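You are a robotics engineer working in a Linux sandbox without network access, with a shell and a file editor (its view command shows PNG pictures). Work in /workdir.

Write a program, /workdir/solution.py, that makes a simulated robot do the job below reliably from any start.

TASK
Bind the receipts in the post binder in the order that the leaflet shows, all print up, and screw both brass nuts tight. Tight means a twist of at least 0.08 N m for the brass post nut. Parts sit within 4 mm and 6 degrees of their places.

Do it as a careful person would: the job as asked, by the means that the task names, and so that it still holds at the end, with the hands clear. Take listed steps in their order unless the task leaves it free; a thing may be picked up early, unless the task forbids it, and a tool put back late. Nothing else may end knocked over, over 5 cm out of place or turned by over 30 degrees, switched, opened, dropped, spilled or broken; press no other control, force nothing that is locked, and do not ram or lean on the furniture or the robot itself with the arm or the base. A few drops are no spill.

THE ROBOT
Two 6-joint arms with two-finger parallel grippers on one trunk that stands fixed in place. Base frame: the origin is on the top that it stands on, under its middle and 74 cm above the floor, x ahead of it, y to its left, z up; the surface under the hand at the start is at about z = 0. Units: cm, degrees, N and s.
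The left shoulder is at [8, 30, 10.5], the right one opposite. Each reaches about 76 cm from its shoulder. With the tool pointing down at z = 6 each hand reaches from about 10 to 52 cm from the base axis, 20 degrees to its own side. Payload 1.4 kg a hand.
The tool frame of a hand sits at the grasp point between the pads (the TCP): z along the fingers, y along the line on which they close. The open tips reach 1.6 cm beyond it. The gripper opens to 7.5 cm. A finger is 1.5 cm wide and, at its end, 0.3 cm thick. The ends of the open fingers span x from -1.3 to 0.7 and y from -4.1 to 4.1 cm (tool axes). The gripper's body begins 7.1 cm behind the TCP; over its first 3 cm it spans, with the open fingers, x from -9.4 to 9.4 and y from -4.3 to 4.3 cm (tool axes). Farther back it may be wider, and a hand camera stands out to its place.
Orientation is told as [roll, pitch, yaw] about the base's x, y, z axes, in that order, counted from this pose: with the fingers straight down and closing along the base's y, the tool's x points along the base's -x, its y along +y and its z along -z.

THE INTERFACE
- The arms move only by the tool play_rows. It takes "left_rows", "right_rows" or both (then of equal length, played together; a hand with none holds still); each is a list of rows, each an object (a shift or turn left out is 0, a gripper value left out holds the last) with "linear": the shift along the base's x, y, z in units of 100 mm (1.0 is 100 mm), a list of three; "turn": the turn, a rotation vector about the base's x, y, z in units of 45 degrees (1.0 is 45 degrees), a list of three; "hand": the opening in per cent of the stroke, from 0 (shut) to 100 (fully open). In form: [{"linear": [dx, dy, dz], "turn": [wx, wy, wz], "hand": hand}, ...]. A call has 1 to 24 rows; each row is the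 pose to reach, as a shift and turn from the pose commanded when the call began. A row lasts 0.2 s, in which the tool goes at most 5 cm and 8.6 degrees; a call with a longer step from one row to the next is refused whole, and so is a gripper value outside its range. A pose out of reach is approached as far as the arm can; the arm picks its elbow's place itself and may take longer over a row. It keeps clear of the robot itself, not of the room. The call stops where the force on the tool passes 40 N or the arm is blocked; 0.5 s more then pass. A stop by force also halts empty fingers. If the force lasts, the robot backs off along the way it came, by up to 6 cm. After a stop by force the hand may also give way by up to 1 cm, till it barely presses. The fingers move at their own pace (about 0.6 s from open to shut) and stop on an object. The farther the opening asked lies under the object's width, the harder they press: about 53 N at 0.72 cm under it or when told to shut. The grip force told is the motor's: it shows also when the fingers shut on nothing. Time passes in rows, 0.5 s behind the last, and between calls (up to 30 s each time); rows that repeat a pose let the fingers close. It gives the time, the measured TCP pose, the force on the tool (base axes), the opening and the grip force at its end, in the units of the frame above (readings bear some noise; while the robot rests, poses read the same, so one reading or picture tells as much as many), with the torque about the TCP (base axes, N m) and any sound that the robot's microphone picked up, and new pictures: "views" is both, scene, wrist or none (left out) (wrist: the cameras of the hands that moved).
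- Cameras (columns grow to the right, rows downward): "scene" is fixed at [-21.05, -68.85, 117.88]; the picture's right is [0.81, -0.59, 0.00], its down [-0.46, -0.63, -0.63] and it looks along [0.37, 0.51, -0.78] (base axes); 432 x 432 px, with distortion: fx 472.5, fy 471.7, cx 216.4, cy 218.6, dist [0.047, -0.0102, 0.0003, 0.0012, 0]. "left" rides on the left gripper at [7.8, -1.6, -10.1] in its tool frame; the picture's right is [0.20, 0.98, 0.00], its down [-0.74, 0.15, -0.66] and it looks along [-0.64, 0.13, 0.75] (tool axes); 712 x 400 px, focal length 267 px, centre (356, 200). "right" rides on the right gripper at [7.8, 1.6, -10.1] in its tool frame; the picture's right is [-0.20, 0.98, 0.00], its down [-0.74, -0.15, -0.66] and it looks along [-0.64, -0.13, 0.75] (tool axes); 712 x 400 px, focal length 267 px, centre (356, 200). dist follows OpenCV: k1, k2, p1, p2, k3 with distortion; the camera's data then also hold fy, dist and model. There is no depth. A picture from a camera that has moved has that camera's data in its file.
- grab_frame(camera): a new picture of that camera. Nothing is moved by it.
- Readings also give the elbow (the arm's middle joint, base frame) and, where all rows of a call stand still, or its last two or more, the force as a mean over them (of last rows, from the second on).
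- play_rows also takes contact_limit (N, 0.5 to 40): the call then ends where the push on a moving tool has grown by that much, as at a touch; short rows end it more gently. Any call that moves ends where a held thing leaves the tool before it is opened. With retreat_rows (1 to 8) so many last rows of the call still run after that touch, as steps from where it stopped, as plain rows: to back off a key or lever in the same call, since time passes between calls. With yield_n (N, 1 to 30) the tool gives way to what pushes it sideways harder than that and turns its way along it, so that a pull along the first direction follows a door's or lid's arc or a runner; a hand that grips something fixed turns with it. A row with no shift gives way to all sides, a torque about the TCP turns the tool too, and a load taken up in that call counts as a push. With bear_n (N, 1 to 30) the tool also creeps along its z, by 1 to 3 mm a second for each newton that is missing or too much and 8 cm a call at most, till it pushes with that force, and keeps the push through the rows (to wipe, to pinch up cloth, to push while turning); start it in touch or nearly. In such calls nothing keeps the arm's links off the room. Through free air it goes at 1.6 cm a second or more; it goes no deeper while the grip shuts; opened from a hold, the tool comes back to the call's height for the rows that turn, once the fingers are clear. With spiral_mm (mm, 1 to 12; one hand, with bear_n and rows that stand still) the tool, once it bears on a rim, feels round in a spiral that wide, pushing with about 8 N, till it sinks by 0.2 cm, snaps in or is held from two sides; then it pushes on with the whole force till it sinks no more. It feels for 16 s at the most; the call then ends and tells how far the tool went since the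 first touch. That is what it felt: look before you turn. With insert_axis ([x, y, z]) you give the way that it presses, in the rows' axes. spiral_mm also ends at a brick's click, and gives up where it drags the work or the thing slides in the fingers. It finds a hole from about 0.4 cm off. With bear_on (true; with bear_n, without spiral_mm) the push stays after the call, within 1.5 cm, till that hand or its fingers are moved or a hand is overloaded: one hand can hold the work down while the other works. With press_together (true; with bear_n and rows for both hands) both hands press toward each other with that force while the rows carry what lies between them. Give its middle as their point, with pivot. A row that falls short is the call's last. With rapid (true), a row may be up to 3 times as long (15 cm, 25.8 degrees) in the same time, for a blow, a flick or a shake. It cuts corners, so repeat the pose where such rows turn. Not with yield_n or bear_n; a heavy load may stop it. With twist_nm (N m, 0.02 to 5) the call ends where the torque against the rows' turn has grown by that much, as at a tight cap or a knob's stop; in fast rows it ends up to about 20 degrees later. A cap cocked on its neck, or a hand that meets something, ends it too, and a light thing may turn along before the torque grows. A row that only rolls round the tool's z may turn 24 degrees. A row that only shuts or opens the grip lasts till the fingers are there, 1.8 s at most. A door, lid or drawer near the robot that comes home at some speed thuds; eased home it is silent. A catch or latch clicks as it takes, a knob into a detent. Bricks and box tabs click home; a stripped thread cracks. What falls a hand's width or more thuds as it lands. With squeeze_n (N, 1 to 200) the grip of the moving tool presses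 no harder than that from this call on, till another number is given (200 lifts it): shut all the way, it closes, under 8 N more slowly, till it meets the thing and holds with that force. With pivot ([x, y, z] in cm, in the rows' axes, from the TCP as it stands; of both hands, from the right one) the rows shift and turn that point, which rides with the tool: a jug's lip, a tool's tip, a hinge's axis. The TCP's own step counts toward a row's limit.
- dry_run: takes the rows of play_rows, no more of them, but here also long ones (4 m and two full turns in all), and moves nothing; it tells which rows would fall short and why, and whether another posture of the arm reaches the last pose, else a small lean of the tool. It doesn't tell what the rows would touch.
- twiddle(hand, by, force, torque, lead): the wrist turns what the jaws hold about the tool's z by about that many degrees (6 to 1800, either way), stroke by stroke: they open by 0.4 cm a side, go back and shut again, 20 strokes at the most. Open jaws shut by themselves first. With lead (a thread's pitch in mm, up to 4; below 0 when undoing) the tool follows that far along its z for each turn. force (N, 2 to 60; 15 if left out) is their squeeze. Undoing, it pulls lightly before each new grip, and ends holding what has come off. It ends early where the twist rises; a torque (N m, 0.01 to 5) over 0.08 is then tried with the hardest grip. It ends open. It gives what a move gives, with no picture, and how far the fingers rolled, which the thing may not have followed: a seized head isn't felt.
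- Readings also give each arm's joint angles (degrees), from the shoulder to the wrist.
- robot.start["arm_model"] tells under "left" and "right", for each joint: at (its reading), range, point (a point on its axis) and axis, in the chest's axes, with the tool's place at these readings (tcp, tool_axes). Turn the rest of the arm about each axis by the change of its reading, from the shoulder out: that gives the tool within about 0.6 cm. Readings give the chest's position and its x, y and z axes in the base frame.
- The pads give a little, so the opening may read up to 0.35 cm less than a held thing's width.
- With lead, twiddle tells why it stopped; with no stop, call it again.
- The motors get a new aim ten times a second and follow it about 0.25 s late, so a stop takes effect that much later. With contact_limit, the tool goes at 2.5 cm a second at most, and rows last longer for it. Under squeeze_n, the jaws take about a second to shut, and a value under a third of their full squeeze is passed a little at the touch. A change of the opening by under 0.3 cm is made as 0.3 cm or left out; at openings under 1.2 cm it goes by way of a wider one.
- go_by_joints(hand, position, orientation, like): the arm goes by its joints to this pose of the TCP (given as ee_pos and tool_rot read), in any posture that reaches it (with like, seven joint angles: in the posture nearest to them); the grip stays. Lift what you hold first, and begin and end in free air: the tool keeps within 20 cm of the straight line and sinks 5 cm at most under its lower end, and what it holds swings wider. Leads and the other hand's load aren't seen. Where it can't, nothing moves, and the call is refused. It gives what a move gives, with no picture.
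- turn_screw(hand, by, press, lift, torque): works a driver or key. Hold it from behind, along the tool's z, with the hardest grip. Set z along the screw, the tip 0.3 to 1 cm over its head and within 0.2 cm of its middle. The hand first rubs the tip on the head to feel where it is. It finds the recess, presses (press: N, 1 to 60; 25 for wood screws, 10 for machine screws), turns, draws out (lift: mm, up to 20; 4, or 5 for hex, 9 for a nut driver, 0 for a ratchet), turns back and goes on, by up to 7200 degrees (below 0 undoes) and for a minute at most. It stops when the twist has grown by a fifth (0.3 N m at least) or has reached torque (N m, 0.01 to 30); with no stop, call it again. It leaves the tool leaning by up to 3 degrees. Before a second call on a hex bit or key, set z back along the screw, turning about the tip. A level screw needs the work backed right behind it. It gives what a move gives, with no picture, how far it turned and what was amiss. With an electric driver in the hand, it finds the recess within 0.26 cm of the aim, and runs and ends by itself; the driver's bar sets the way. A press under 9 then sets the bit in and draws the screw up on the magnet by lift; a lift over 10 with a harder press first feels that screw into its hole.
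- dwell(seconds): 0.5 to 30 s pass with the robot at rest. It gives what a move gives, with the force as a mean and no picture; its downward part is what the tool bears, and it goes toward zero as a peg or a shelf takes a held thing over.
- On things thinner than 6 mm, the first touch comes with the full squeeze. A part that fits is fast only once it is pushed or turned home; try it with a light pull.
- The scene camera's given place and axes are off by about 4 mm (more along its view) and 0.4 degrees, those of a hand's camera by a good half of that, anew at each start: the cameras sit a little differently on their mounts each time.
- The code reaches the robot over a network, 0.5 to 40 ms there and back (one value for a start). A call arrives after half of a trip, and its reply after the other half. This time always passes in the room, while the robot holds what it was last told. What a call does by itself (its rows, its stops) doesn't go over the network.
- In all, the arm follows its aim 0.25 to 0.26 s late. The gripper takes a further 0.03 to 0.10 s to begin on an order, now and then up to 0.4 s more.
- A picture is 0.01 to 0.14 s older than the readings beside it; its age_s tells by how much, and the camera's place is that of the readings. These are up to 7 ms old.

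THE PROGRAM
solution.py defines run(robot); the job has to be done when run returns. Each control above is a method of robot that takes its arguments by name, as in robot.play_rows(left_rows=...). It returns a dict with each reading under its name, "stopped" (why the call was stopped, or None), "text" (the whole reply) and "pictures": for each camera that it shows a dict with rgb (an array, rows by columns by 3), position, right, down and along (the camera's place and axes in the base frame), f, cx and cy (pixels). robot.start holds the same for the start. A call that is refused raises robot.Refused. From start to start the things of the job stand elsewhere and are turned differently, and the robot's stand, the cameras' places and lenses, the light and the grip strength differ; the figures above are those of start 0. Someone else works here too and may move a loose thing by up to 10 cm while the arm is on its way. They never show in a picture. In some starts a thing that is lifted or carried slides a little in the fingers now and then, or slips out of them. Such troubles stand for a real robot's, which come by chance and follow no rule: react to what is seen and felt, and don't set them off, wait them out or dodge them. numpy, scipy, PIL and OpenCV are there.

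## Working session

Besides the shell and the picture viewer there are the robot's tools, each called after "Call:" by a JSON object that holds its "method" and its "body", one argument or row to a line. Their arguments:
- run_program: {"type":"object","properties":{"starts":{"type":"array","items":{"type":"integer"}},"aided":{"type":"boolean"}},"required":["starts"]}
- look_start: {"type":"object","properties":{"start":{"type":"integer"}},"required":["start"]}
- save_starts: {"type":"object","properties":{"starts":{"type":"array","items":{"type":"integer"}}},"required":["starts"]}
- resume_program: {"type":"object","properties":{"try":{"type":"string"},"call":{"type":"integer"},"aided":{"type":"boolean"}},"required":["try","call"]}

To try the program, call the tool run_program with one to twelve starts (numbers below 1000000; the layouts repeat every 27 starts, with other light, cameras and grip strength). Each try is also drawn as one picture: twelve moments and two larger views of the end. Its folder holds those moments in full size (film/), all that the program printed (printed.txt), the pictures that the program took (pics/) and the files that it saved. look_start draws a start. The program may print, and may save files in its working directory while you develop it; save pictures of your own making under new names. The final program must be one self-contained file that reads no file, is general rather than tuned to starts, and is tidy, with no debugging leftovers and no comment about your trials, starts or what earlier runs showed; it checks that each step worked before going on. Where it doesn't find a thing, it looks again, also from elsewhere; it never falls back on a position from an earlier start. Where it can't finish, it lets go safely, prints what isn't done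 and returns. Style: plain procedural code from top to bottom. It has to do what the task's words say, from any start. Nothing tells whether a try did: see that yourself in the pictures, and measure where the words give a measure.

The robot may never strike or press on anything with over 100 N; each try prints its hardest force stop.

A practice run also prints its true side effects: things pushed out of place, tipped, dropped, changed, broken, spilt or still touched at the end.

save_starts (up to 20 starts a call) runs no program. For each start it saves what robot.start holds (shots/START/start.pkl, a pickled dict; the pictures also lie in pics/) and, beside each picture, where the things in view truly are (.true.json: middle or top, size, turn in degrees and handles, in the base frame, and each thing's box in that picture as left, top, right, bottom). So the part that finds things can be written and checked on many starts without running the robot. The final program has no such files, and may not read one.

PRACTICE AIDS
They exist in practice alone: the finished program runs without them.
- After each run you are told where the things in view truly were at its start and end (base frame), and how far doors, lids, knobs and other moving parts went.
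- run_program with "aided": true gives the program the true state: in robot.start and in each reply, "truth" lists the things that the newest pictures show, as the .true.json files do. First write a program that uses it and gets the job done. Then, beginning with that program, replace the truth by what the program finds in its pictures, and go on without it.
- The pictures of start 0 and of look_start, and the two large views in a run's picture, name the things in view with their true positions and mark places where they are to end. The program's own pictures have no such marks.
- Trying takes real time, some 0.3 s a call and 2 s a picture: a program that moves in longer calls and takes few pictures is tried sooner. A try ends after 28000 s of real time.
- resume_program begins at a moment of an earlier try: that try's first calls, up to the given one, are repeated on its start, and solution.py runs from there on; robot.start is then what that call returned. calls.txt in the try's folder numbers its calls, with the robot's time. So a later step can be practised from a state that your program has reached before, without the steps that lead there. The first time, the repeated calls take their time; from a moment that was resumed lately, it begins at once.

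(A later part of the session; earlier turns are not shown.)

```bash
cd /workdir; ls; wc -l src/*; ls runs | tail -12
```

```text
__pycache__
dev.py
dv.py
e1.py
e2.py
e3.py
e4.py
e5.py
e6.py
e7.py
mk
mont.py
off1.py
off2.py
off3.py
pics
pics.py
r1.py
runs
shots
solution.py
src
start0
t1.py
t2.py
t3.py
t4.py
t5.py
t6.py
t7.py
t8.py
t9.py
truths.py
v
x1.py
xlib.py
xv.py
  252 src/a_core.py
  314 src/b_vision.py
  107 src/c_find.py
  228 src/d_plan.py
  381 src/e_task.py
 1282 total
011_start0
012_start0
013_start0
014_start0
015_start0
016_start0
017_start0
017_start11
017_start2
017_start23
017_start24
017_start5
```

```bash
cd /workdir; cat src/a_core.py
```

```text
"""Binds the receipts in the post binder.  Units: cm, degrees, N.  Poses are 4 x 4 matrices."""
import cv2
import numpy as np
from scipy.spatial.transform import Rotation

# ---------------------------------------------------------------- the robot

SIDE = {"left": 1, "right": -1}
DOWN = np.diag([-1.0, 1.0, -1.0, 1.0])
LIMITS = np.array([[-148, 173], [-88, 118], [2, 175], [-88, 88], [2, 178], [-118, 118]], float)
LAG = np.array([0.3, 1.0, 1.0, 0.8, 0.85, 0.9])  # how far friction keeps a joint behind its command
SLACK = np.array([0.25, 0.08, 0.08, 0.15, 0.3, 0.2])  # play between a motor and its link
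RUN_UP = np.array([1.0, 1.5, 2.0, -2.1, 2.5, 2.0])  # joint steps that together lower the tool about straight
FINGER_END = 1.6
FINGER_MIDDLE = -0.2

arms = {}
room = {}


class Trouble(Exception):
    """A step did not work."""


# ---------------------------------------------------------------- geometry

def shift(x=0.0, y=0.0, z=0.0):
    pose = np.eye(4)
    pose[:3, 3] = x, y, z
    return pose


def turn(x=0.0, y=0.0, z=0.0):
    pose = np.eye(4)
    pose[:3, :3] = cv2.Rodrigues(np.radians([x, y, z]))[0]
    return pose


def nudge(step):
    return shift(*step[:3]) @ turn(*step[3:])


def turn_of(pose):
    return Rotation.from_matrix(pose[:3, :3]).as_rotvec(degrees=True)


def yaw_of(pose):
    return np.degrees(np.arctan2(pose[1, 0], pose[0, 0]))


def wrap(angle):
    return (angle + 180) % 360 - 180


def inverse(pose):
    return np.linalg.inv(pose)


def carry(pose, points):
    return np.asarray(points) @ pose[:3, :3].T + pose[:3, 3]


def lying(x, y, z, yaw):
    return shift(x, y, z) @ turn(z=yaw)


def levelled(pose, z):
    return lying(pose[0, 3], pose[1, 3], z, yaw_of(pose))


def slopes(function, at, step=1e-3):
    """The value of a vector function and its Jacobian."""
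    value = function(at)
    return value, np.stack([(function(at + step * unit) - value) / step for unit in np.eye(len(at))], axis=-1)


# ---------------------------------------------------------------- kinematics

def links(hand, q):
    """The frames of the elbow, the wrist's pitch joint and the tool."""
    side = SIDE[hand]
    elbow = shift(6, 30 * side, 10.5) @ turn(z=-side * q[0]) @ shift(x=2) @ turn(y=q[1]) @ shift(z=26.4)
    wrist = elbow @ turn(y=q[2]) @ shift(-6, 0, 24.5) @ turn(y=q[3])
    tool = wrist @ shift(z=7.4) @ turn(x=-side * (q[4] - 90)) @ turn(z=-side * q[5]) @ shift(4.4, 0, 16.63)
    return elbow, wrist, tool


def forward(hand, q):
    return links(hand, q)[2]


def backward(hand, pose):
    """The joint angles for a tool pose, or None if the arm is too short."""
    side = SIDE[hand]
    x, y, z = carry(pose, [-4.4, 0, -16.63]) - [6, 30 * side, 10.5]
    swing = np.degrees(np.arctan2(y, x))
    local = turn(z=-swing) @ pose
    sideways = np.degrees(np.arcsin(np.clip(-local[1, 2], -1, 1)))
    pitch = np.arctan2(local[0, 2], local[2, 2]) % (2 * np.pi)
    out, up = np.hypot(x, y) - 2 - 7.4 * np.sin(pitch), z - 7.4 * np.cos(pitch)
    upper, lower = 26.4, np.hypot(6, 24.5)
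    cosine = (out ** 2 + up ** 2 - upper ** 2 - lower ** 2) / (2 * upper * lower)
    if abs(cosine) > 1:
        return None
    bend = np.arccos(cosine)
    shoulder = np.degrees(np.arctan2(out, up) - np.arctan2(lower * np.sin(bend), upper + lower * cosine))
    elbow = np.degrees(bend + np.arctan2(6, 24.5))
    pitch = np.degrees(pitch)
    roll = yaw_of(turn(x=-sideways) @ turn(y=-pitch) @ local)
    return np.array([-side * swing, shoulder, elbow, pitch - shoulder - elbow, 90 - side * sideways, -side * roll])


def tool_pose(hand):
    """Where the tool truly is: its readings with the offsets that the pictures have shown."""
    return forward(hand, arms[hand]["q"] + arms[hand]["offset"])


def joints_for(hand, pose):
    """The joint readings at which the tool is truly at this pose, or None."""
    q = backward(hand, pose)
    return None if q is None else q - arms[hand]["offset"]


def leeway(q):
    """How many degrees the joints are from their ends, and the elbow from being straight."""
    if q is None:
        return -99.0
    return min((q - LIMITS[:, 0]).min(), (LIMITS[:, 1] - q).min(), (q[2] - 22) / 3)


# ---------------------------------------------------------------- moving

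def read_pose(reply, hand):
    pose = shift(*reply[hand + "_ee_pos"])
    pose[:3, :3] = Rotation.from_euler("xyz", reply[hand + "_tool_rot"], degrees=True).as_matrix()
    return pose @ DOWN


def take_readings(reply):
    for hand, arm in arms.items():
        q = backward(hand, read_pose(reply, hand))
        arm["q"] = np.delete(reply[hand + "_joint angles"], 2) if q is None else q
        arm["width"] = reply[hand + "_gripper_width"]


def start_arms(robot):
    room["robot"] = robot
    for hand, side in SIDE.items():
        mount = shift(7.81, -1.61 * side, -10.09)
        mount[:3, :3] = [[0.2030 * side, -0.7386, -0.6428], [0.9792, 0.1531 * side, 0.1332 * side], [0, -0.6565, 0.7543]]
        arms[hand] = dict(aim=read_pose(robot.start, hand), bias=np.zeros(6), offset=np.zeros(6),
                          doubt=np.eye(6) * 2.0 ** 2, mount=mount, holds=None)
    take_readings(robot.start)
    for arm in arms.values():
        arm["seen_at"] = arm["q"]


def play(hand, commands, opening=None, **options):
    """Sends the joint commands as rows.  False if they were cut short."""
    arm = arms[hand]
    aims = [arm["aim"]]
    for command in commands:
        first, last = aims[-1], forward(hand, np.clip(command, LIMITS[:, 0] + 0.7, LIMITS[:, 1] - 0.7))
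        way, rotation = last[:3, 3] - first[:3, 3], turn_of(last @ inverse(first))
        count = int(max(np.linalg.norm(way) / 4.9, np.linalg.norm(rotation) / 8.4)) + 1
        for part in np.arange(1, count + 1) / count:
            aims.append(turn(*rotation * part) @ first)
            aims[-1][:3, 3] = first[:3, 3] + way * part
    for begin in range(1, len(aims), 24):
        rows = []
        for aim in aims[begin:begin + 24]:
            rows.append({"linear": ((aim - arm["aim"])[:3, 3] / 10).tolist(),
                         "turn": (turn_of(aim @ inverse(arm["aim"])) / 45).tolist()})
            if opening is not None:
                rows[-1]["hand"] = float(np.clip(opening / 7.5 * 100, 0, 100))
        reply = room["robot"].play_rows(**{hand + "_rows": rows}, **options)
        take_readings(reply)
        arm["aim"] = aims[begin:begin + 24][-1]
        if reply["stopped"] or "out of reach" in reply["text"]:
            arm["aim"] = read_pose(reply, hand)
            return False
    return True


def follow(hand, path, opening=None, **options):
    """Moves through joint readings, with each joint's command ahead by what its friction takes."""
    arm = arms[hand]
    last, push, commands = arm["q"], np.zeros(6), []
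    for q in path:
        moves = np.abs(q - last) > 0.12
        push, last = np.where(moves, np.sign(q - last), push), np.where(moves, q, last)
        commands.append(q + arm["bias"] + push * LAG)
    return play(hand, commands + commands[-1:], opening, **options)


def joint_line(hand, first, last):
    """Steps from one set of joint angles to another, slow at both ends."""
    a, b = forward(hand, first), forward(hand, last)
    size = max(np.linalg.norm((a - b)[:3, 3]) / 3.0, np.abs(last - first).max() / 5.5)
    count = int(size + min(size, 1.0)) + 1
    parts = np.arange(1, count + 1) / count
    return [first + (last - first) * part for part in (parts + parts ** 2 * (3 - 2 * parts)) / 2]


def reach(hand, pose):
    q = joints_for(hand, pose)
    if leeway(q) < -2:
        raise Trouble("a pose is out of reach")
    return q


def slide(hand, pose, opening=None, step=1.5):
    """Takes the tool straight to a pose near by."""
    first = tool_pose(hand)
    way, rotation = pose[:3, 3] - first[:3, 3], turn_of(pose @ inverse(first))
    count = int(max(np.linalg.norm(way), np.linalg.norm(rotation) / 3) / step) + 1
    path = []
    for part in np.arange(1, count + 1) / count:
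        between = turn(*rotation * part) @ first
        between[:3, 3] = first[:3, 3] + way * part
        path.append(reach(hand, between))
    if not follow(hand, path, opening):
        raise Trouble("a move was stopped")


def approach(hand, q, opening=None, learn=0.5):
    """Comes down on these joint readings with every joint going the same way as always, which takes up its play."""
    arm = arms[hand]
    lag = np.sign(RUN_UP) * LAG
    run_up = [q - RUN_UP - lag] * 3 + [q + lag - RUN_UP * left for left in (1, 0.65, 0.35, 0.15, 0, 0, 0)]
    if not play(hand, [command + arm["bias"] for command in run_up], opening):
        raise Trouble("a move was stopped")
    arm["bias"] = np.clip(arm["bias"] + learn * (q - arm["q"]), -1.5, 1.5)


def shoulder_turn(hand, q, depth):
    """The turn of the shoulder alone that lowers the tool by so much."""
    unit = np.eye(6)[1]
    return unit * depth / (forward(hand, q) - forward(hand, q + unit))[2, 3]


def dip(hand, depth):
    """Lowers the tool by the shoulder alone, so that the other joints stay where friction holds them."""
    arm = arms[hand]
    change = shoulder_turn(hand, arm["q"], depth)
    change += np.sign(change) * LAG
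    if not play(hand, [arm["q"] + arm["bias"] + change * part for part in (0.2, 0.4, 0.6, 0.8, 1, 1)]):
        raise Trouble("a move was stopped")


def set_fingers(hand, opening, squeeze=200):
    play(hand, [backward(hand, arms[hand]["aim"])], opening, squeeze_n=squeeze)
```

```bash
cd /workdir; cat src/b_vision.py
```

```text
# ---------------------------------------------------------------- the things

ORDER = ["green", "orange", "blue", "red", "yellow"]  # from the bottom up, each card under its bundle
REST_TOP = 1.3
POST_TOP = 8.3
POSTS = np.array([[-4.0, 1.7, 0.0], [4.0, 1.7, 0.0]])

# A thing's frame lies on its top face, midway between its holes, with x along it.
# Depth is how far the fingertips reach below that face; spins are the turns that leave the thing alike.
SHAPES = {
    "board": dict(size=(15.6, 6.8, 0.7), colour="maroon", holes=[], middle=0.7),
    "bundle": dict(size=(13.0, 5.6, 0.9), colour="paper", holes=POSTS, depth=0.7),
    "cover": dict(size=(13.6, 5.6, 0.5), colour="maroon", holes=POSTS, depth=0.55),
    "strip": dict(size=(11.0, 1.6, 0.5), colour="steel", holes=POSTS * [1, 0, 0], depth=0.55, spins=(0, 180)),
    "nut": dict(size=(2.2, 2.2, 1.3), colour="brass", holes=[], depth=0.75, side=0.8, spins=range(0, 360, 20)),
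}
for number, colour in enumerate(ORDER):
    SHAPES[colour + " card"] = dict(size=(13.0, 5.6, 0.2), colour=colour, holes=POSTS, depth=0.5, tab=2.2 - 1.1 * number)
for shape in SHAPES.values():
    shape.setdefault("middle", 0.0)
    shape.setdefault("spins", (0,))

# Colours as log(red / green), log(blue / green).
WOOD = np.array([0.23, -0.24])
HUES = dict(paper=(0.01, -0.04), red=(0.92, -0.05), orange=(0.56, -0.66), yellow=(0.15, -0.92), green=(-0.6, -0.58),
            blue=(-0.3, 0.6), maroon=(0.4, 0.03))
METALS = dict(steel=(0.01, -0.02), brass=(0.25, -0.85))

# The outlines of the two fingers in the right hand's picture, shut and open.
FINGER_OUTLINES = np.array([
    [[(349, 163), (355, 180), (366, 317), (486, 313), (503, 350), (503, 400), (263, 400), (263, 354), (284, 283)],
     [(277, 175), (288, 193), (298, 327), (342, 327), (355, 360), (355, 400), (139, 400), (139, 364), (178, 293)]],
    [[(352, 163), (367, 200), (430, 282), (437, 312), (440, 366), (440, 400), (350, 400), (350, 340), (347, 175)],
     [(431, 148), (463, 182), (577, 265), (598, 293), (548, 366), (555, 400), (466, 400), (464, 340), (428, 160)]]])


# ---------------------------------------------------------------- seeing

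def clear_of_fingers(hand, width):
    covered = np.zeros((400, 712), np.uint8)
    for shut, wide in FINGER_OUTLINES:
        cv2.fillPoly(covered, [np.int32(shut + (wide - shut) * width / 7.5)], 1)
    cv2.fillPoly(covered, [np.int32([(195, 374), (500, 349), (520, 400), (195, 400)])], 1)
    covered = cv2.dilate(covered, cv2.getStructuringElement(cv2.MORPH_ELLIPSE, (15, 15)))
    covered[:3] = covered[-3:] = covered[:, :3] = covered[:, -3:] = 1
    return np.float32(1 - (covered if hand == "right" else covered[:, ::-1]))


def make_view(hand, picture):
    arm = arms[hand]
    smooth = cv2.GaussianBlur(np.float32(picture["rgb"]), (0, 0), 0.6)
    logs = np.log(smooth + 10)
    hue = logs[..., [0, 2]] - logs[..., [1]]
    wooden = np.float32(np.linalg.norm(hue - WOOD, axis=2) < 0.15)[::8, ::8] + 1e-3
    wood_light = cv2.GaussianBlur(logs[::8, ::8, 2] * wooden, (0, 0), 7) / cv2.GaussianBlur(wooden, (0, 0), 7)
    return dict(hand=hand, rgb=smooth, hue=hue, light=logs[..., 2] - cv2.resize(wood_light, (712, 400)),
                clear=clear_of_fingers(hand, arm["width"]), q=arm["q"], pose=tool_pose(hand) @ arm["mount"],
                focal=picture["f"], centre=np.array([picture["cx"], picture["cy"]]))


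def look(hand):
    arm = arms[hand]
    travel = np.abs(arm["q"] - arm["seen_at"]).max()
    arm["doubt"] = arm["doubt"] + np.eye(6) * (0.004 * travel) ** 2
    arm["seen_at"] = arm["q"]
    return make_view(hand, room["robot"].grab_frame(camera=hand)["pictures"][hand])


def pixels(view, points):
    local = carry(inverse(view["pose"]), points)
    return local[..., :2] / np.maximum(local[..., 2:], 1e-3) * view["focal"] + view["centre"]


def sample(image, at):
    grid = np.float32(np.clip(at, -9, 999)).reshape(-1, at.shape[-2], 2)
    values = cv2.remap(image, grid, None, cv2.INTER_LINEAR)
    return values.reshape(at.shape[:-1] + image.shape[2:])


def likeness(view, colour):
    """For each pixel, from 0 to 1, how much more it looks like this colour than like the table."""
    if colour not in view:
        axis = {**HUES, **METALS}[colour] - WOOD
        along = (view["hue"] - WOOD) @ axis / (axis @ axis)
        across = np.abs((view["hue"] - WOOD) @ [axis[1], -axis[0]]) / (axis @ axis)
        like = np.clip(1.3 * along, 0, 1) * np.clip(2 - 2.5 * across / np.maximum(along, 0.6), 0, 1)
        if colour == "paper":
            like *= np.clip(view["light"] / 0.4 + 0.2, 0, 1)
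        view[colour] = np.float32(like)
    return view[colour]


def masks_of(shape, yaw, cell):
    """Templates of a thing's face and of the margin round it, seen from above."""
    length, width, _ = shape["size"]
    count = int(np.hypot(length + 2, width + 2) / 2 / cell)
    steps = np.arange(-count, count + 1) * cell
    x, y = carry(turn(z=-yaw), np.dstack([*np.meshgrid(steps, steps), np.zeros((len(steps),) * 2)])).T[:2]
    x, y = x.T, y.T
    outside = np.maximum(np.abs(x) - length / 2, np.abs(y) - width / 2)
    if shape["colour"] == "brass":
        outside = np.hypot(x, y) - length / 2
    face, margin = outside < -0.1, (outside > 0.2) & (outside < 1.1)
    if shape["colour"] == "paper":
        face &= np.abs(x) > 1.8
    return np.float32(face / face.sum()), np.float32(margin / margin.sum())


def candidates(view, shape, top, middle, reach, most=4, cell=0.45):
    """Rough poses at which a thing of this shape may lie with its top at this height, the best first."""
    steps = np.arange(-reach - 8, reach + 8, cell)
    grid = np.dstack([*np.meshgrid(middle[0] + steps, middle[1] + steps), np.full((len(steps),) * 2, top)])
    at = pixels(view, grid)
    rays = grid - view["pose"][:3, 3]
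    seen = sample(view["clear"], at) * (np.linalg.norm(rays[..., :2], axis=2) < -2.3 * rays[..., 2])
    seen = np.float32(seen)
    like = sample(likeness(view, shape["colour"]), at) * seen
    if shape["colour"] == "brass":
        like = np.maximum(like, sample(np.float32(np.clip(view["light"] / 0.3 - 0.7, 0, 1)), at) * seen)
    best, best_yaw = np.zeros_like(like), np.zeros_like(like)
    for yaw in [0] if shape["colour"] == "brass" else range(0, 180, 10):
        face, margin = masks_of(shape, yaw, cell)
        face_seen, margin_seen, on_face, on_margin = (cv2.filter2D(image, -1, mask, borderType=cv2.BORDER_CONSTANT)
                                                      for image in (seen, like) for mask in (face, margin))
        contrast = on_face / (face_seen + 0.01) - 1.3 * on_margin / (margin_seen + 0.01)
        score = contrast * np.clip(face_seen / 0.7, 0, 1)
        best_yaw[score > best] = yaw
        best = np.maximum(best, score)
    best[np.abs(grid[..., :2] - middle[:2]).max(axis=2) > reach] = 0
    found = []
    while len(found) < most and best.max() > 0.25:
        peak = np.unravel_index(best.argmax(), best.shape)
        found.append(lying(*grid[peak], best_yaw[peak]) @ shift(x=-shape["middle"]))
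        best[np.linalg.norm(grid - grid[peak], axis=2) < shape["size"][1] * 0.9] = 0
    return found


def circle(middle, radius, count):
    angles = np.linspace(0, 2 * np.pi, count, endpoint=False)
    outward = np.c_[np.cos(angles), np.sin(angles), np.zeros(count)]
    return middle + radius * outward, outward


def outline(shape, eye, edges):
    """Points on a thing's edges, with their outward directions: of its "face", of its whole "body" as seen from eye, or "both"."""
    length, width, height = shape["size"]
    if shape["colour"] == "brass":
        points, outward = circle(np.zeros(3), length / 2, 32)
    else:
        points, outward = [], []
        for sign in (-1, 1):
            for x in np.arange(-length / 2 + 0.4, length / 2 - 0.3, 0.3):
                if shape["colour"] != "paper" or abs(x) > 1.9:
                    points.append([x + shape["middle"], sign * width / 2, 0])
                    outward.append([0, sign, 0])
            for y in np.linspace(0.3 - width / 2, width / 2 - 0.3, int(width / 0.25)):
                if sign < 0 or abs(y - shape.get("tab", 99)) > 0.8:
                    points.append([sign * length / 2 + shape["middle"], y, 0])
                    outward.append([sign, 0, 0])
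        points, outward = np.array(points), np.array(outward, float)
    faces_eye = ((eye - points) * outward).sum(axis=1) > 0
    lower = points - [0, 0, shape.get("side", height)] * faces_eye[:, None]
    if edges == "both":
        apart = faces_eye & (np.linalg.norm(np.cross(points - eye, lower - eye), axis=1) > 0.011 * ((points - eye) ** 2).sum(axis=1))
        return np.vstack([points, lower[apart]]), np.vstack([outward, outward[apart]])
    return lower if edges == "body" else points, outward


def hole_rims(shape):
    rims = [circle(hole, 0.33, 14) for hole in shape["holes"]]
    return np.vstack([rim[0] for rim in rims]), -np.vstack([rim[1] for rim in rims])


def find_edges(view, pose, points, outward, reach, image, signed):
    """Searches across each edge point for the step in the image: where it is, which way is across, and how strong."""
    at = pixels(view, carry(pose, points))
    sideways = np.cross(outward, np.where(np.abs(outward[:, 2:]) < 0.5, [0, 0, 1], [1, 0, 0]))
    tangent = pixels(view, carry(pose, points + 0.02 * sideways)) - at
    across = tangent[:, ::-1] * [1, -1] / (np.linalg.norm(tangent, axis=1, keepdims=True) + 1e-9)
    across *= np.sign(((pixels(view, carry(pose, points + 0.02 * outward)) - at) * across).sum(axis=1, keepdims=True))
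    window = 5 if signed else 3
    steps = np.arange(-2 * reach - window, 2 * reach + window + 1) / 2
    lines = at[:, None] + steps[None, :, None] * across[:, None]
    along = across[:, None, ::-1] * [1, -1]
    profile = np.atleast_3d(sum(sample(image, lines + k * along) for k in (-1, 0, 1)) / 3)
    sums = np.cumsum(np.pad(profile, ((0, 0), (1, 0), (0, 0))), axis=1)
    k = np.arange(window, len(steps) - window)
    fall = (sums[:, k] - sums[:, k - window] - sums[:, k + window + 1] + sums[:, k + 1]) / window
    response = fall[..., 0] if signed else np.linalg.norm(fall, axis=2)
    peak = (response * (1 - 0.4 * (steps[k] / reach) ** 2)).argmax(axis=1)
    rows, inner = np.arange(len(at)), np.clip(peak, 1, len(k) - 2)
    before, strength, after = response[rows, inner - 1], response[rows, inner], response[rows, inner + 1]
    offset = steps[k][inner] + 0.25 * np.clip((before - after) / np.minimum(before - 2 * strength + after, -1e-6), -2, 2)
    seen = sample(view["clear"], at[None])[0] > 0.99
    return at + offset[:, None] * across, across, strength * (peak == inner) * seen, seen


def solve(residuals, step, spread, rounds=3, scale=0.5):
    """Robust least squares in pixels, with a prior of this spread on the unknowns.  Gives them and their covariance."""
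    prior = np.diag(1 / np.square(spread))
    for _ in range(rounds):
        value, jacobian = slopes(residuals, step)
        weighted = jacobian.T / (1 + (value / scale) ** 2)
        covariance = np.linalg.inv(weighted @ jacobian + prior)
        step = step - covariance @ (weighted @ value + prior @ step)
    return step, covariance


def fit_edges(view, shape, guess, spread, reaches, rough_edges, fine_edges):
    step = np.zeros(6)
    for number, reach in enumerate([*reaches, 3, 2, 2]):
        rough = number < len(reaches)
        pose = guess @ nudge(step)
        points, outward = outline(shape, carry(inverse(pose), view["pose"][:3, 3]), rough_edges if rough else fine_edges)
        if rough:
            image, least = view["light"] if shape["colour"] == "paper" else likeness(view, shape["colour"]), 0.25
        else:
            image, least = view["rgb"], 7
            if len(shape["holes"]):
                points, outward = (np.vstack(pair) for pair in zip((points, outward), hole_rims(shape)))
        edges, across, strength, seen = find_edges(view, pose, points, outward, reach, image, rough)
        good = strength > least

        def residuals(trial):
            return ((pixels(view, carry(guess @ nudge(trial), points[good])) - edges[good]) * across[good]).sum(axis=1)

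        step, covariance = solve(residuals, step, spread, scale=reach / 4)
    agreeing = (np.abs(residuals(step)) < 0.9).sum()
    return dict(pose=guess @ nudge(step), covariance=covariance, agree=agreeing / max(seen.sum(), 1), seen=seen.mean())


def fit(view, shape, guess, spread, reaches=(12, 8, 5)):
    """Fits a thing's outline to the picture.  Gives its pose, how much of the outline agrees, and how much is in view."""
    if shape["colour"] in ORDER + ["maroon"]:
        return fit_edges(view, shape, guess, spread, reaches, "body", "body")
    fits = [fit_edges(view, shape, guess, spread, reaches, edges, "both") for edges in ("face", "body")]
    return max(fits, key=lambda found: found["agree"])


def spot(view, image, pose, middle, radius):
    """The mean of an image over a disc on a thing's face, or None if that is hidden."""
    points = np.vstack([circle(np.array(middle), radius * part, 8)[0] for part in (0.5, 1)])
    at = pixels(view, carry(pose, points))[None]
    return sample(image, at)[0].mean(axis=0) if sample(view["clear"], at).min() > 0.99 else None


def hole_contrast(view, pose, holes):
    """How plainly holes show at those of these places that are in view."""
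    contrasts = []
    for hole in holes:
        inside = spot(view, view["rgb"], pose, hole, 0.16)
        rim = sample(view["rgb"], pixels(view, carry(pose, circle(hole, 0.62, 12)[0]))[None])[0]
        if inside is not None:
            contrasts.append(np.percentile(np.linalg.norm(np.log((rim + 10) / (inside + 10)), axis=1), 25))
    return np.mean(contrasts) if contrasts else 0.0


def stud_glint(view, binder):
    """How plainly both studs gleam above a board at this pose."""
    if "glint" not in view:
        view["glint"] = cv2.dilate(cv2.morphologyEx(view["light"], cv2.MORPH_TOPHAT, np.ones((11, 11))), np.ones((11, 11)))
    at = pixels(view, carry(binder, POSTS + [0, 0, POST_TOP - 0.9]))[None]
    return (sample(view["glint"], at) * sample(view["clear"], at)).min()


def shows_colour(view, shape, pose):
    """Whether both halves of a thing's face are in view and have its colour."""
    length, width, _ = shape["size"]
    choices = {**HUES, None: WOOD}
    for sign in (-1, 1):
        points = [[sign * x * length + shape["middle"], y * width, 0] for x in (0.2, 0.28, 0.36, 0.44) for y in (-0.35, -0.1, 0.1, 0.4)]
        at = pixels(view, carry(pose, points))[None]
        hues = sample(view["hue"], at)[0][sample(view["clear"], at)[0] > 0.99]
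        if len(hues) < 3 or min(choices, key=lambda name: np.linalg.norm(np.median(hues, axis=0) - choices[name])) != shape["colour"]:
            return False
    return True


def band_colour(view, pose):
    """The colour of a bundle's band, or None if it is hidden.  The yellow band may look as pale as the paper."""
    hues = [spot(view, view["hue"], pose, (0, y, 0), 0.6) for y in (-2, -1, 0, 1, 2)]
    hues = [hue for hue in hues if hue is not None]
    if not hues:
        return None
    hue = np.median(hues, axis=0) - HUES["paper"]
    if np.linalg.norm(hue) < 0.15:
        return "yellow"
    return max(ORDER, key=lambda colour: hue @ HUES[colour] / np.linalg.norm(HUES[colour]))


def learn_offsets(view, found, top):
    """Corrects the arm's joint offsets by a thing that is known to lie level with its top at this height."""
    hand = view["hand"]
    arm = arms[hand]
    in_camera = inverse(view["pose"]) @ found["pose"]

    def unevenness(change):
        pose = forward(hand, view["q"] + change[:6]) @ arm["mount"] @ in_camera @ nudge(change[6:])
        return np.array([pose[2, 3] - top, np.degrees(pose[2, 0]), np.degrees(pose[2, 1])])

    error, jacobian = slopes(unevenness, np.r_[arm["offset"], np.zeros(6)])
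    by_joint, by_fit = jacobian[:, :6], jacobian[:, 6:]
    noise = by_fit @ found["covariance"] @ by_fit.T + by_joint * SLACK ** 2 @ by_joint.T + np.diag([0.1, 0.3, 0.3]) ** 2
    weight = np.linalg.inv(by_joint @ arm["doubt"] @ by_joint.T + noise)
    if error @ weight @ error > 20:
        return False
    gain = arm["doubt"] @ by_joint.T @ weight
    arm["offset"] = arm["offset"] - gain @ error
    arm["doubt"] = arm["doubt"] - gain @ by_joint @ arm["doubt"]
    view["pose"] = forward(hand, view["q"] + arm["offset"]) @ arm["mount"]
    found["pose"] = view["pose"] @ in_camera
    return True
```

```bash
cd /workdir; cat src/c_find.py src/d_plan.py
```

```text
# ---------------------------------------------------------------- finding things

STACK = [colour + kind for colour in ORDER for kind in (" card", " bundle")] + ["cover", "strip"]
NUTS = ["first nut", "second nut"]
LEAFLET_FOOT, LEAFLET_HALF = 54.0, 22.0  # the leaflet stands behind the binder and leans away from it

things = {}  # the poses of the loose things whose places are known, and of the board
bound = []  # the things that are on the posts, from the bottom up


def kind_of(name):
    return name if name in SHAPES else name.split()[-1]


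def shape_of(name):
    return SHAPES[kind_of(name)]


def lying_heights(kind):
    """The heights at which a thing's top may be, the likelier first."""
    height = SHAPES[kind]["size"][2]
    return [height] if kind in ("board", "bundle", "nut") else [height + REST_TOP, height]


def turned_round(shape, pose):
    return pose @ shift(x=shape["middle"]) @ turn(z=180) @ shift(x=-shape["middle"])


def marks(view, kind, pose):
    """How plainly the holes or studs that tell a thing's way round show at this pose."""
    if kind == "board":
        return stud_glint(view, pose)
    return hole_contrast(view, pose, [np.zeros(3)] if kind == "nut" else SHAPES[kind]["holes"])


def recognise(view, kind, guess):
    """Fits a thing of this kind near a rough pose.  None if the picture shows no such thing there."""
    shape = SHAPES[kind]
    painted = shape["colour"] in HUES
    if painted and not shows_colour(view, shape, guess):
        return None
    spread = {"nut": [1, 1, 0.2, 1, 1, 0.1], "strip": [1, 1, 0.7, 1, 3, 5]}.get(kind, [1, 1, 1, 4, 4, 5])
    found = fit(view, shape, guess, spread)
    other = turned_round(shape, found["pose"])
    if painted and marks(view, kind, other) > marks(view, kind, found["pose"]):
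        found = fit(view, shape, other, spread, (4,))
    if found["agree"] < 0.78 or found["seen"] < 0.6 or marks(view, kind, found["pose"]) < 0.4:
        return None
    return found if not painted or shows_colour(view, shape, found["pose"]) else None


def sightings(view, kind, middle, radius):
    """The things of this kind that a picture shows round a place."""
    guesses = candidates(view, SHAPES[kind], lying_heights(kind)[0], middle, radius, 2 if "card" in kind else 5)
    return [found for found in (recognise(view, kind, guess) for guess in guesses) if found]


def in_work_area(point):
    """Whether a point lies on the part of the table that belongs to this job, in front of the leaflet."""
    if "middle" not in room:
        return True
    aside = point[1] - room["middle"]
    return 0 < point[0] < (LEAFLET_FOOT if abs(aside) < LEAFLET_HALF else 70) and -54 < aside < 50


def name_for(view, kind, found):
    """Which of the job's things a sighting is, or None."""
    if kind == "bundle":
        colour = band_colour(view, found["pose"])
        return colour and colour + " bundle"
    if kind == "nut":
        places = [things[name] for name in NUTS + ["board"] if name in things] + room["no nut"]
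        if any(np.linalg.norm((place - found["pose"])[:2, 3]) < 2.6 for place in places):
            return None
        return next((name for name in NUTS if name not in things and name not in bound), None)
    return kind


def lose(name, place):
    things.pop(name, None)
    room["lost at"][name] = place[:2, 3]


def missing():
    return [name for name in ["board"] + STACK + NUTS if name not in things and name not in bound]


def take_stock(view):
    """Notes where those things lie that the picture shows and whose places are not known."""
    middle = view["pose"][:3, 3] + 22 * view["pose"][:3, 2]
    for kind in dict.fromkeys(kind_of(name) for name in missing()):
        for found in sightings(view, kind, middle, 26):
            name = name_for(view, kind, found)
            if name not in missing() or not in_work_area(found["pose"][:3, 3]):
                continue
            if bound and np.linalg.norm((found["pose"] - things["board"])[:2, 3]) < 3:
                continue
            top = lying_heights(kind)[0]
            if kind not in ("nut", "strip", "board") and name not in room["moved"]:
                learn_offsets(view, found, top)
            things[name] = levelled(found["pose"], top)
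            if name == "board":
                room.setdefault("middle", things[name][1, 3])
            elif top > REST_TOP and name not in room["moved"]:
                room["rests"].append(things[name])


# ---------------------------------------------------------------- ways through the room

BOARD_TOP = SHAPES["board"]["size"][2]
CRUISE = 13.5
BODY = np.array([(x, y, z) for x in (-1, 0.6) for y in (-3.9, -2, 0, 2, 3.9) for z in (FINGER_END, -2.5)]
                + [(x, y, -7.1) for x in (-9.4, -6, -3, 0, 3) for y in (-4.3, 0, 4.3)]
                + [(x, y, z) for x, z in ((9.4, -8.7), (10.8, -10.4), (6.2, -11.5)) for y in (-3.8, 0, 3.8)])
PILLARS = [(6, 30, 7.4, 17), (6, -30, 7.4, 17), (0, 0, 6.0, 200)]  # the robot's own shoulders and trunk: x, y, radius, height


def stack_height():
    """The height of what is on the posts, above the board."""
    return sum(shape_of(name)["size"][2] for name in bound if name not in NUTS)


def footprint(name):
    length, width, height = shape_of(name)["size"]
    length += 2.8 * ("card" in name)
    return np.array([(x, y, -height) for x in np.linspace(-length / 2, length / 2, 7) for y in (-width / 2, 0, width / 2)])


def gap_to(points, pose, name):
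    """How far, seen from above, these points are from a thing."""
    shape = shape_of(name)
    local = carry(inverse(pose), points)[:, :2] - [shape["middle"], 0]
    return (np.abs(local) - np.array(shape["size"][:2]) / 2).max(axis=1).min()


def is_clear(points, floor=-1.0, at_binder=False):
    """Whether these points keep off the table, the robot's trunk, the leaflet and the binder."""
    x, y, z = points.T
    hit = z < floor
    for middle_x, middle_y, radius, height in PILLARS:
        hit |= (np.hypot(x - middle_x, y - middle_y) < radius) & (z < height)
    if "middle" in room:
        hit |= (np.abs(y - room["middle"]) < LEAFLET_HALF) & (x > LEAFLET_FOOT - 1 + z / 2)
    if "board" in things and not at_binder:
        along, across, up = carry(inverse(things["board"]), points).T
        margin = 0.3 if floor < 0 else 2.5
        hit |= (np.abs(along - 0.7) < 7.3 + margin) & (np.abs(across) < 2.8 + margin) & (up < stack_height() + 1)
        hit |= (np.hypot(np.abs(along) - 4, across - 1.7) < 1.7 + margin) & (up < POST_TOP + 0.3)
    return not hit.any()


def leaned(hand, pose):
    """The pose, with the fingers tilted away from the shoulder as far as it takes to reach it."""
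    outward = np.degrees(np.arctan2(pose[1, 3] - 30 * SIDE[hand], pose[0, 3] - 6))
    for lean in range(0, 40, 2):
        tilted = turn(z=outward) @ turn(y=-lean) @ turn(z=-outward) @ pose
        tilted[:3, 3] = pose[:3, 3]
        if leeway(joints_for(hand, tilted)) > 1.5:
            return tilted
    return None


def raised(hand, q, height, furthest):
    """Joint readings for the tool at this height above where it is at q, drawn in as far as need be."""
    pose = forward(hand, q + arms[hand]["offset"])
    outward = pose[:2, 3] - [6, 30 * SIDE[hand]]
    radius = np.linalg.norm(outward)
    for inward in np.arange(max(radius - furthest, 0), 40, 2.0):
        higher = leaned(hand, shift(*-outward / radius * inward, max(height - pose[2, 3], 0)) @ pose)
        if higher is not None and np.linalg.norm(turn_of(higher @ inverse(pose))) < 5 + inward:
            return joints_for(hand, higher)
    return q


def travel(hand, pose, opening=None):
    """Takes the tool to a pose in free air, by the lowest way that keeps it and what it holds clear of things."""
    arm = arms[hand]
    first, last = arm["q"], reach(hand, pose)
    points = BODY if arm["holds"] is None else np.vstack([BODY, carry(arm["grasped"], footprint(arm["holds"]))])
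    up, down = (raised(hand, q, CRUISE, 99) for q in (first, last))
    out, back = (raised(hand, q, CRUISE + 1, 30) for q in (first, last))
    for stops in ([], [down], [up], [up, down], [up, out, back, down]):
        corners = [first, *stops, last]
        path = [q for a, b in zip(corners, corners[1:]) if np.abs(a - b).max() > 0.01 for q in joint_line(hand, a, b)]
        if all(is_clear(carry(forward(hand, q + arm["offset"]), points), floor=2.8) for q in path[1:-2]):
            break
    if not follow(hand, path, opening):
        raise Trouble("a move was stopped")


def facing(hand, bearing, radius, height, lean=0):
    """The pose at this bearing from the shoulder, counted outward."""
    return shift(6, 30 * SIDE[hand], height) @ turn(z=SIDE[hand] * bearing) @ shift(x=radius) @ turn(y=-lean) @ DOWN


def make_way_for(hand):
    """Moves the other arm aside."""
    other = "left" if hand == "right" else "right"
    beside = SIDE[other] * room.get("middle", 0) + 25
    aside = leaned(other, facing(other, np.clip(np.degrees(np.arctan2(beside, 19)), 0, 70), 19, 13))
    if np.linalg.norm((tool_pose(other) - aside)[:3, 3]) > 5:
        travel(other, aside)


def likely_place(name):
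    """Where to look first: where a thing was lost, else on its side of the binder."""
    aside = 0 if name in ("board", "strip") else -24 if kind_of(name) in ("bundle", "nut") else 28
    return room["lost at"].get(name, np.array([36, room.get("middle", 0) + aside]))


def survey(wanted):
    """Looks over the table, from the most promising places first, until it is known where these things are."""
    lookouts = [(hand, bearing, 16, 12.5, -8) for hand in SIDE for bearing in (-80, -45, -15, 25, 60, 90)]
    lookouts += [(hand, bearing, 32, 13.5, 0) for hand in SIDE for bearing in (-60, -30, 0, 35, 70)]
    lookouts += [(hand, bearing, 39, 13.5, 10) for hand in SIDE for bearing in (-75, -45, -15, 15, 45)]
    sights = {lookout: facing(*lookout[:2], lookout[2] + 8, 0)[:3, 3] for lookout in lookouts}
    visited = []

    def dullness(lookout):
        near = min(np.linalg.norm(sights[lookout][:2] - likely_place(name)) for name in missing() if name in wanted)
        return near + sum(max(22 - np.linalg.norm(sights[lookout] - sights[other]), 0) for other in visited) + 0.2 * lookout[2]

    while set(wanted) & set(missing()):
        open_to = [one for one in lookouts if one not in visited and in_work_area(sights[one]) and ("middle" in room or one[1] <= 0 and one[2] < 20)]
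        if not open_to:
            return
        visited.append(min(open_to, key=dullness))
        hand = visited[-1][0]
        make_way_for(hand)
        travel(hand, leaned(hand, facing(*visited[-1])), opening=0)
        take_stock(look(hand))


# ---------------------------------------------------------------- choosing a grip

LEANS = (0, 8, 16, 24, 32, -10, -20)


def opening_for(name):
    return min(shape_of(name)["size"][1] + 2.2, 7.2)


def grip_on(name, spin, lean, along=0.0):
    """The tool's pose in a thing's frame.  It leans about the line on which the fingers close."""
    depth = shape_of(name)["depth"] - (0 if name in NUTS else 0.75 * abs(np.sin(np.radians(lean))))
    return shift(along, 0, -depth) @ turn(z=spin) @ turn(y=-lean) @ DOWN @ shift(-FINGER_MIDDLE, 0, -FINGER_END)


def strain(hand, name, pose, grip, lifts=(0, 4.5), at_binder=False, least=4.0):
    """How awkward a thing is to hold at this pose and so far above it.  Gives the least of that among its like poses, and that pose."""
    best = (np.inf, pose)
    reach_out = opening_for(name) / 2 + 0.3
    for spin in shape_of(name)["spins"]:
        like = pose @ turn(z=spin)
        tools = [shift(z=lift) @ like @ grip for lift in lifts]
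        room_left = min(leeway(joints_for(hand, tool)) for tool in tools)
        if room_left < least or not is_clear(carry(tools[0], BODY), at_binder=at_binder):
            continue
        cost = 60 / min(room_left, 20) + abs(joints_for(hand, tools[0])[5]) / 50
        if not at_binder:
            tips = carry(tools[0], [(x, y, FINGER_END) for x in (-1, 0.6) for y in (-reach_out, reach_out)])
            gap = min(gap_to(tips, things[other], other) for other in things if other != name)
            cost += 60 * np.clip(0.6 - gap, 0, 1)
            cost += 10 * sum(failed[:2] == (name, hand) and np.allclose(failed[2], grip) for failed in room["failed"])
        best = min(best, (cost, like), key=lambda pair: pair[0])
    return best


def seat_of(name):
    """A thing's pose in the binder's frame when it has gone down the posts; a nut's when it starts on its stud."""
    if name in NUTS:
        return shift(*POSTS[NUTS.index(name)]) @ shift(z=POST_TOP - BOARD_TOP + 0.85)
    return shift(0, 1.7 * (name == "strip"), stack_height() + shape_of(name)["size"][2])


def rise_to_tips(name):
    """How far above its seat a thing is when it touches the tips of the studs."""
    return POST_TOP - BOARD_TOP + shape_of(name)["size"][2] - seat_of(name)[2, 3]


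def grips_for_binder(name):
    """The grips with which a hand can put a thing on the posts: cost, hand, grip and the thing's pose on the binder."""
    choices = []
    for hand in SIDE:
        binder = arms[hand].get("binder", things["board"])
        for spin in (0, 180) if len(shape_of(name)["spins"]) == 1 else (0,):
            for lean in LEANS:
                grip = grip_on(name, spin, lean)
                cost, pose = strain(hand, name, binder @ seat_of(name), grip, (0.3, rise_to_tips(name) + 1.6), at_binder=True)
                if cost < np.inf:
                    choices.append((cost + abs(lean) / 2, hand, grip, inverse(binder) @ pose))
    return sorted(choices, key=lambda choice: choice[0])


def grips_for_moving(name):
    """The grips with which a hand can lift a thing from where it lies: cost, hand and grip."""
    choices = []
    for hand in SIDE:
        for spin in (0, 180) if len(shape_of(name)["spins"]) == 1 else (0,):
            for along in (0,) if name in NUTS else (0, -1.4, 1.4) + (-4.7, 4.7) * (name != "strip"):
                for lean in LEANS:
                    grip = grip_on(name, spin, lean, along)
                    cost = strain(hand, name, things[name], grip)[0] + abs(lean) / 2 + 3 * abs(along)
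                    if cost < np.inf:
                        choices.append((cost, hand, grip))
    return sorted(choices, key=lambda choice: choice[0])


def free_spots(name, near):
    """Poses on the bare table where a thing could be laid down, the nearest to a point first."""
    others = [(pose, other) for other, pose in things.items() if other != name] + [(pose, "cover") for pose in room["rests"]]
    places = [(x, room["middle"] + y) for x in np.arange(14, 47, 3.0) for y in np.arange(-45, 16, 3.0)]
    for x, y in sorted(places, key=lambda place: np.linalg.norm(place - near)):
        for yaw in range(0, 360, 30) if len(shape_of(name)["spins"]) == 1 else range(0, 360 // len(shape_of(name)["spins"]), 30):
            pose = lying(x, y, shape_of(name)["size"][2], yaw)
            points = carry(pose, footprint(name))
            if is_clear(points) and all(gap_to(points, *other) > 3 for other in others):
                yield pose


def plan_relay(name, binder_grips):
    """A hand, a grip and a spot to move a thing to, from which it can be taken with a grip fit for the binder."""
    first_grips = grips_for_moving(name)[:12]
    best, count = (np.inf,), 0
    for spot in free_spots(name, things[name][:2, 3]) if first_grips else []:
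        onward = min(cost + strain(hand, name, spot, grip, least=8)[0] for cost, hand, grip, _ in binder_grips[:4])
        for cost, hand, grip in first_grips if onward < best[0] else []:
            laying, pose = strain(hand, name, spot, grip)
            best = min(best, (onward + cost + laying, hand, grip, pose), key=lambda plan: plan[0])
        count += best[0] < np.inf
        if count > 25:
            break
    return best[1:]
```

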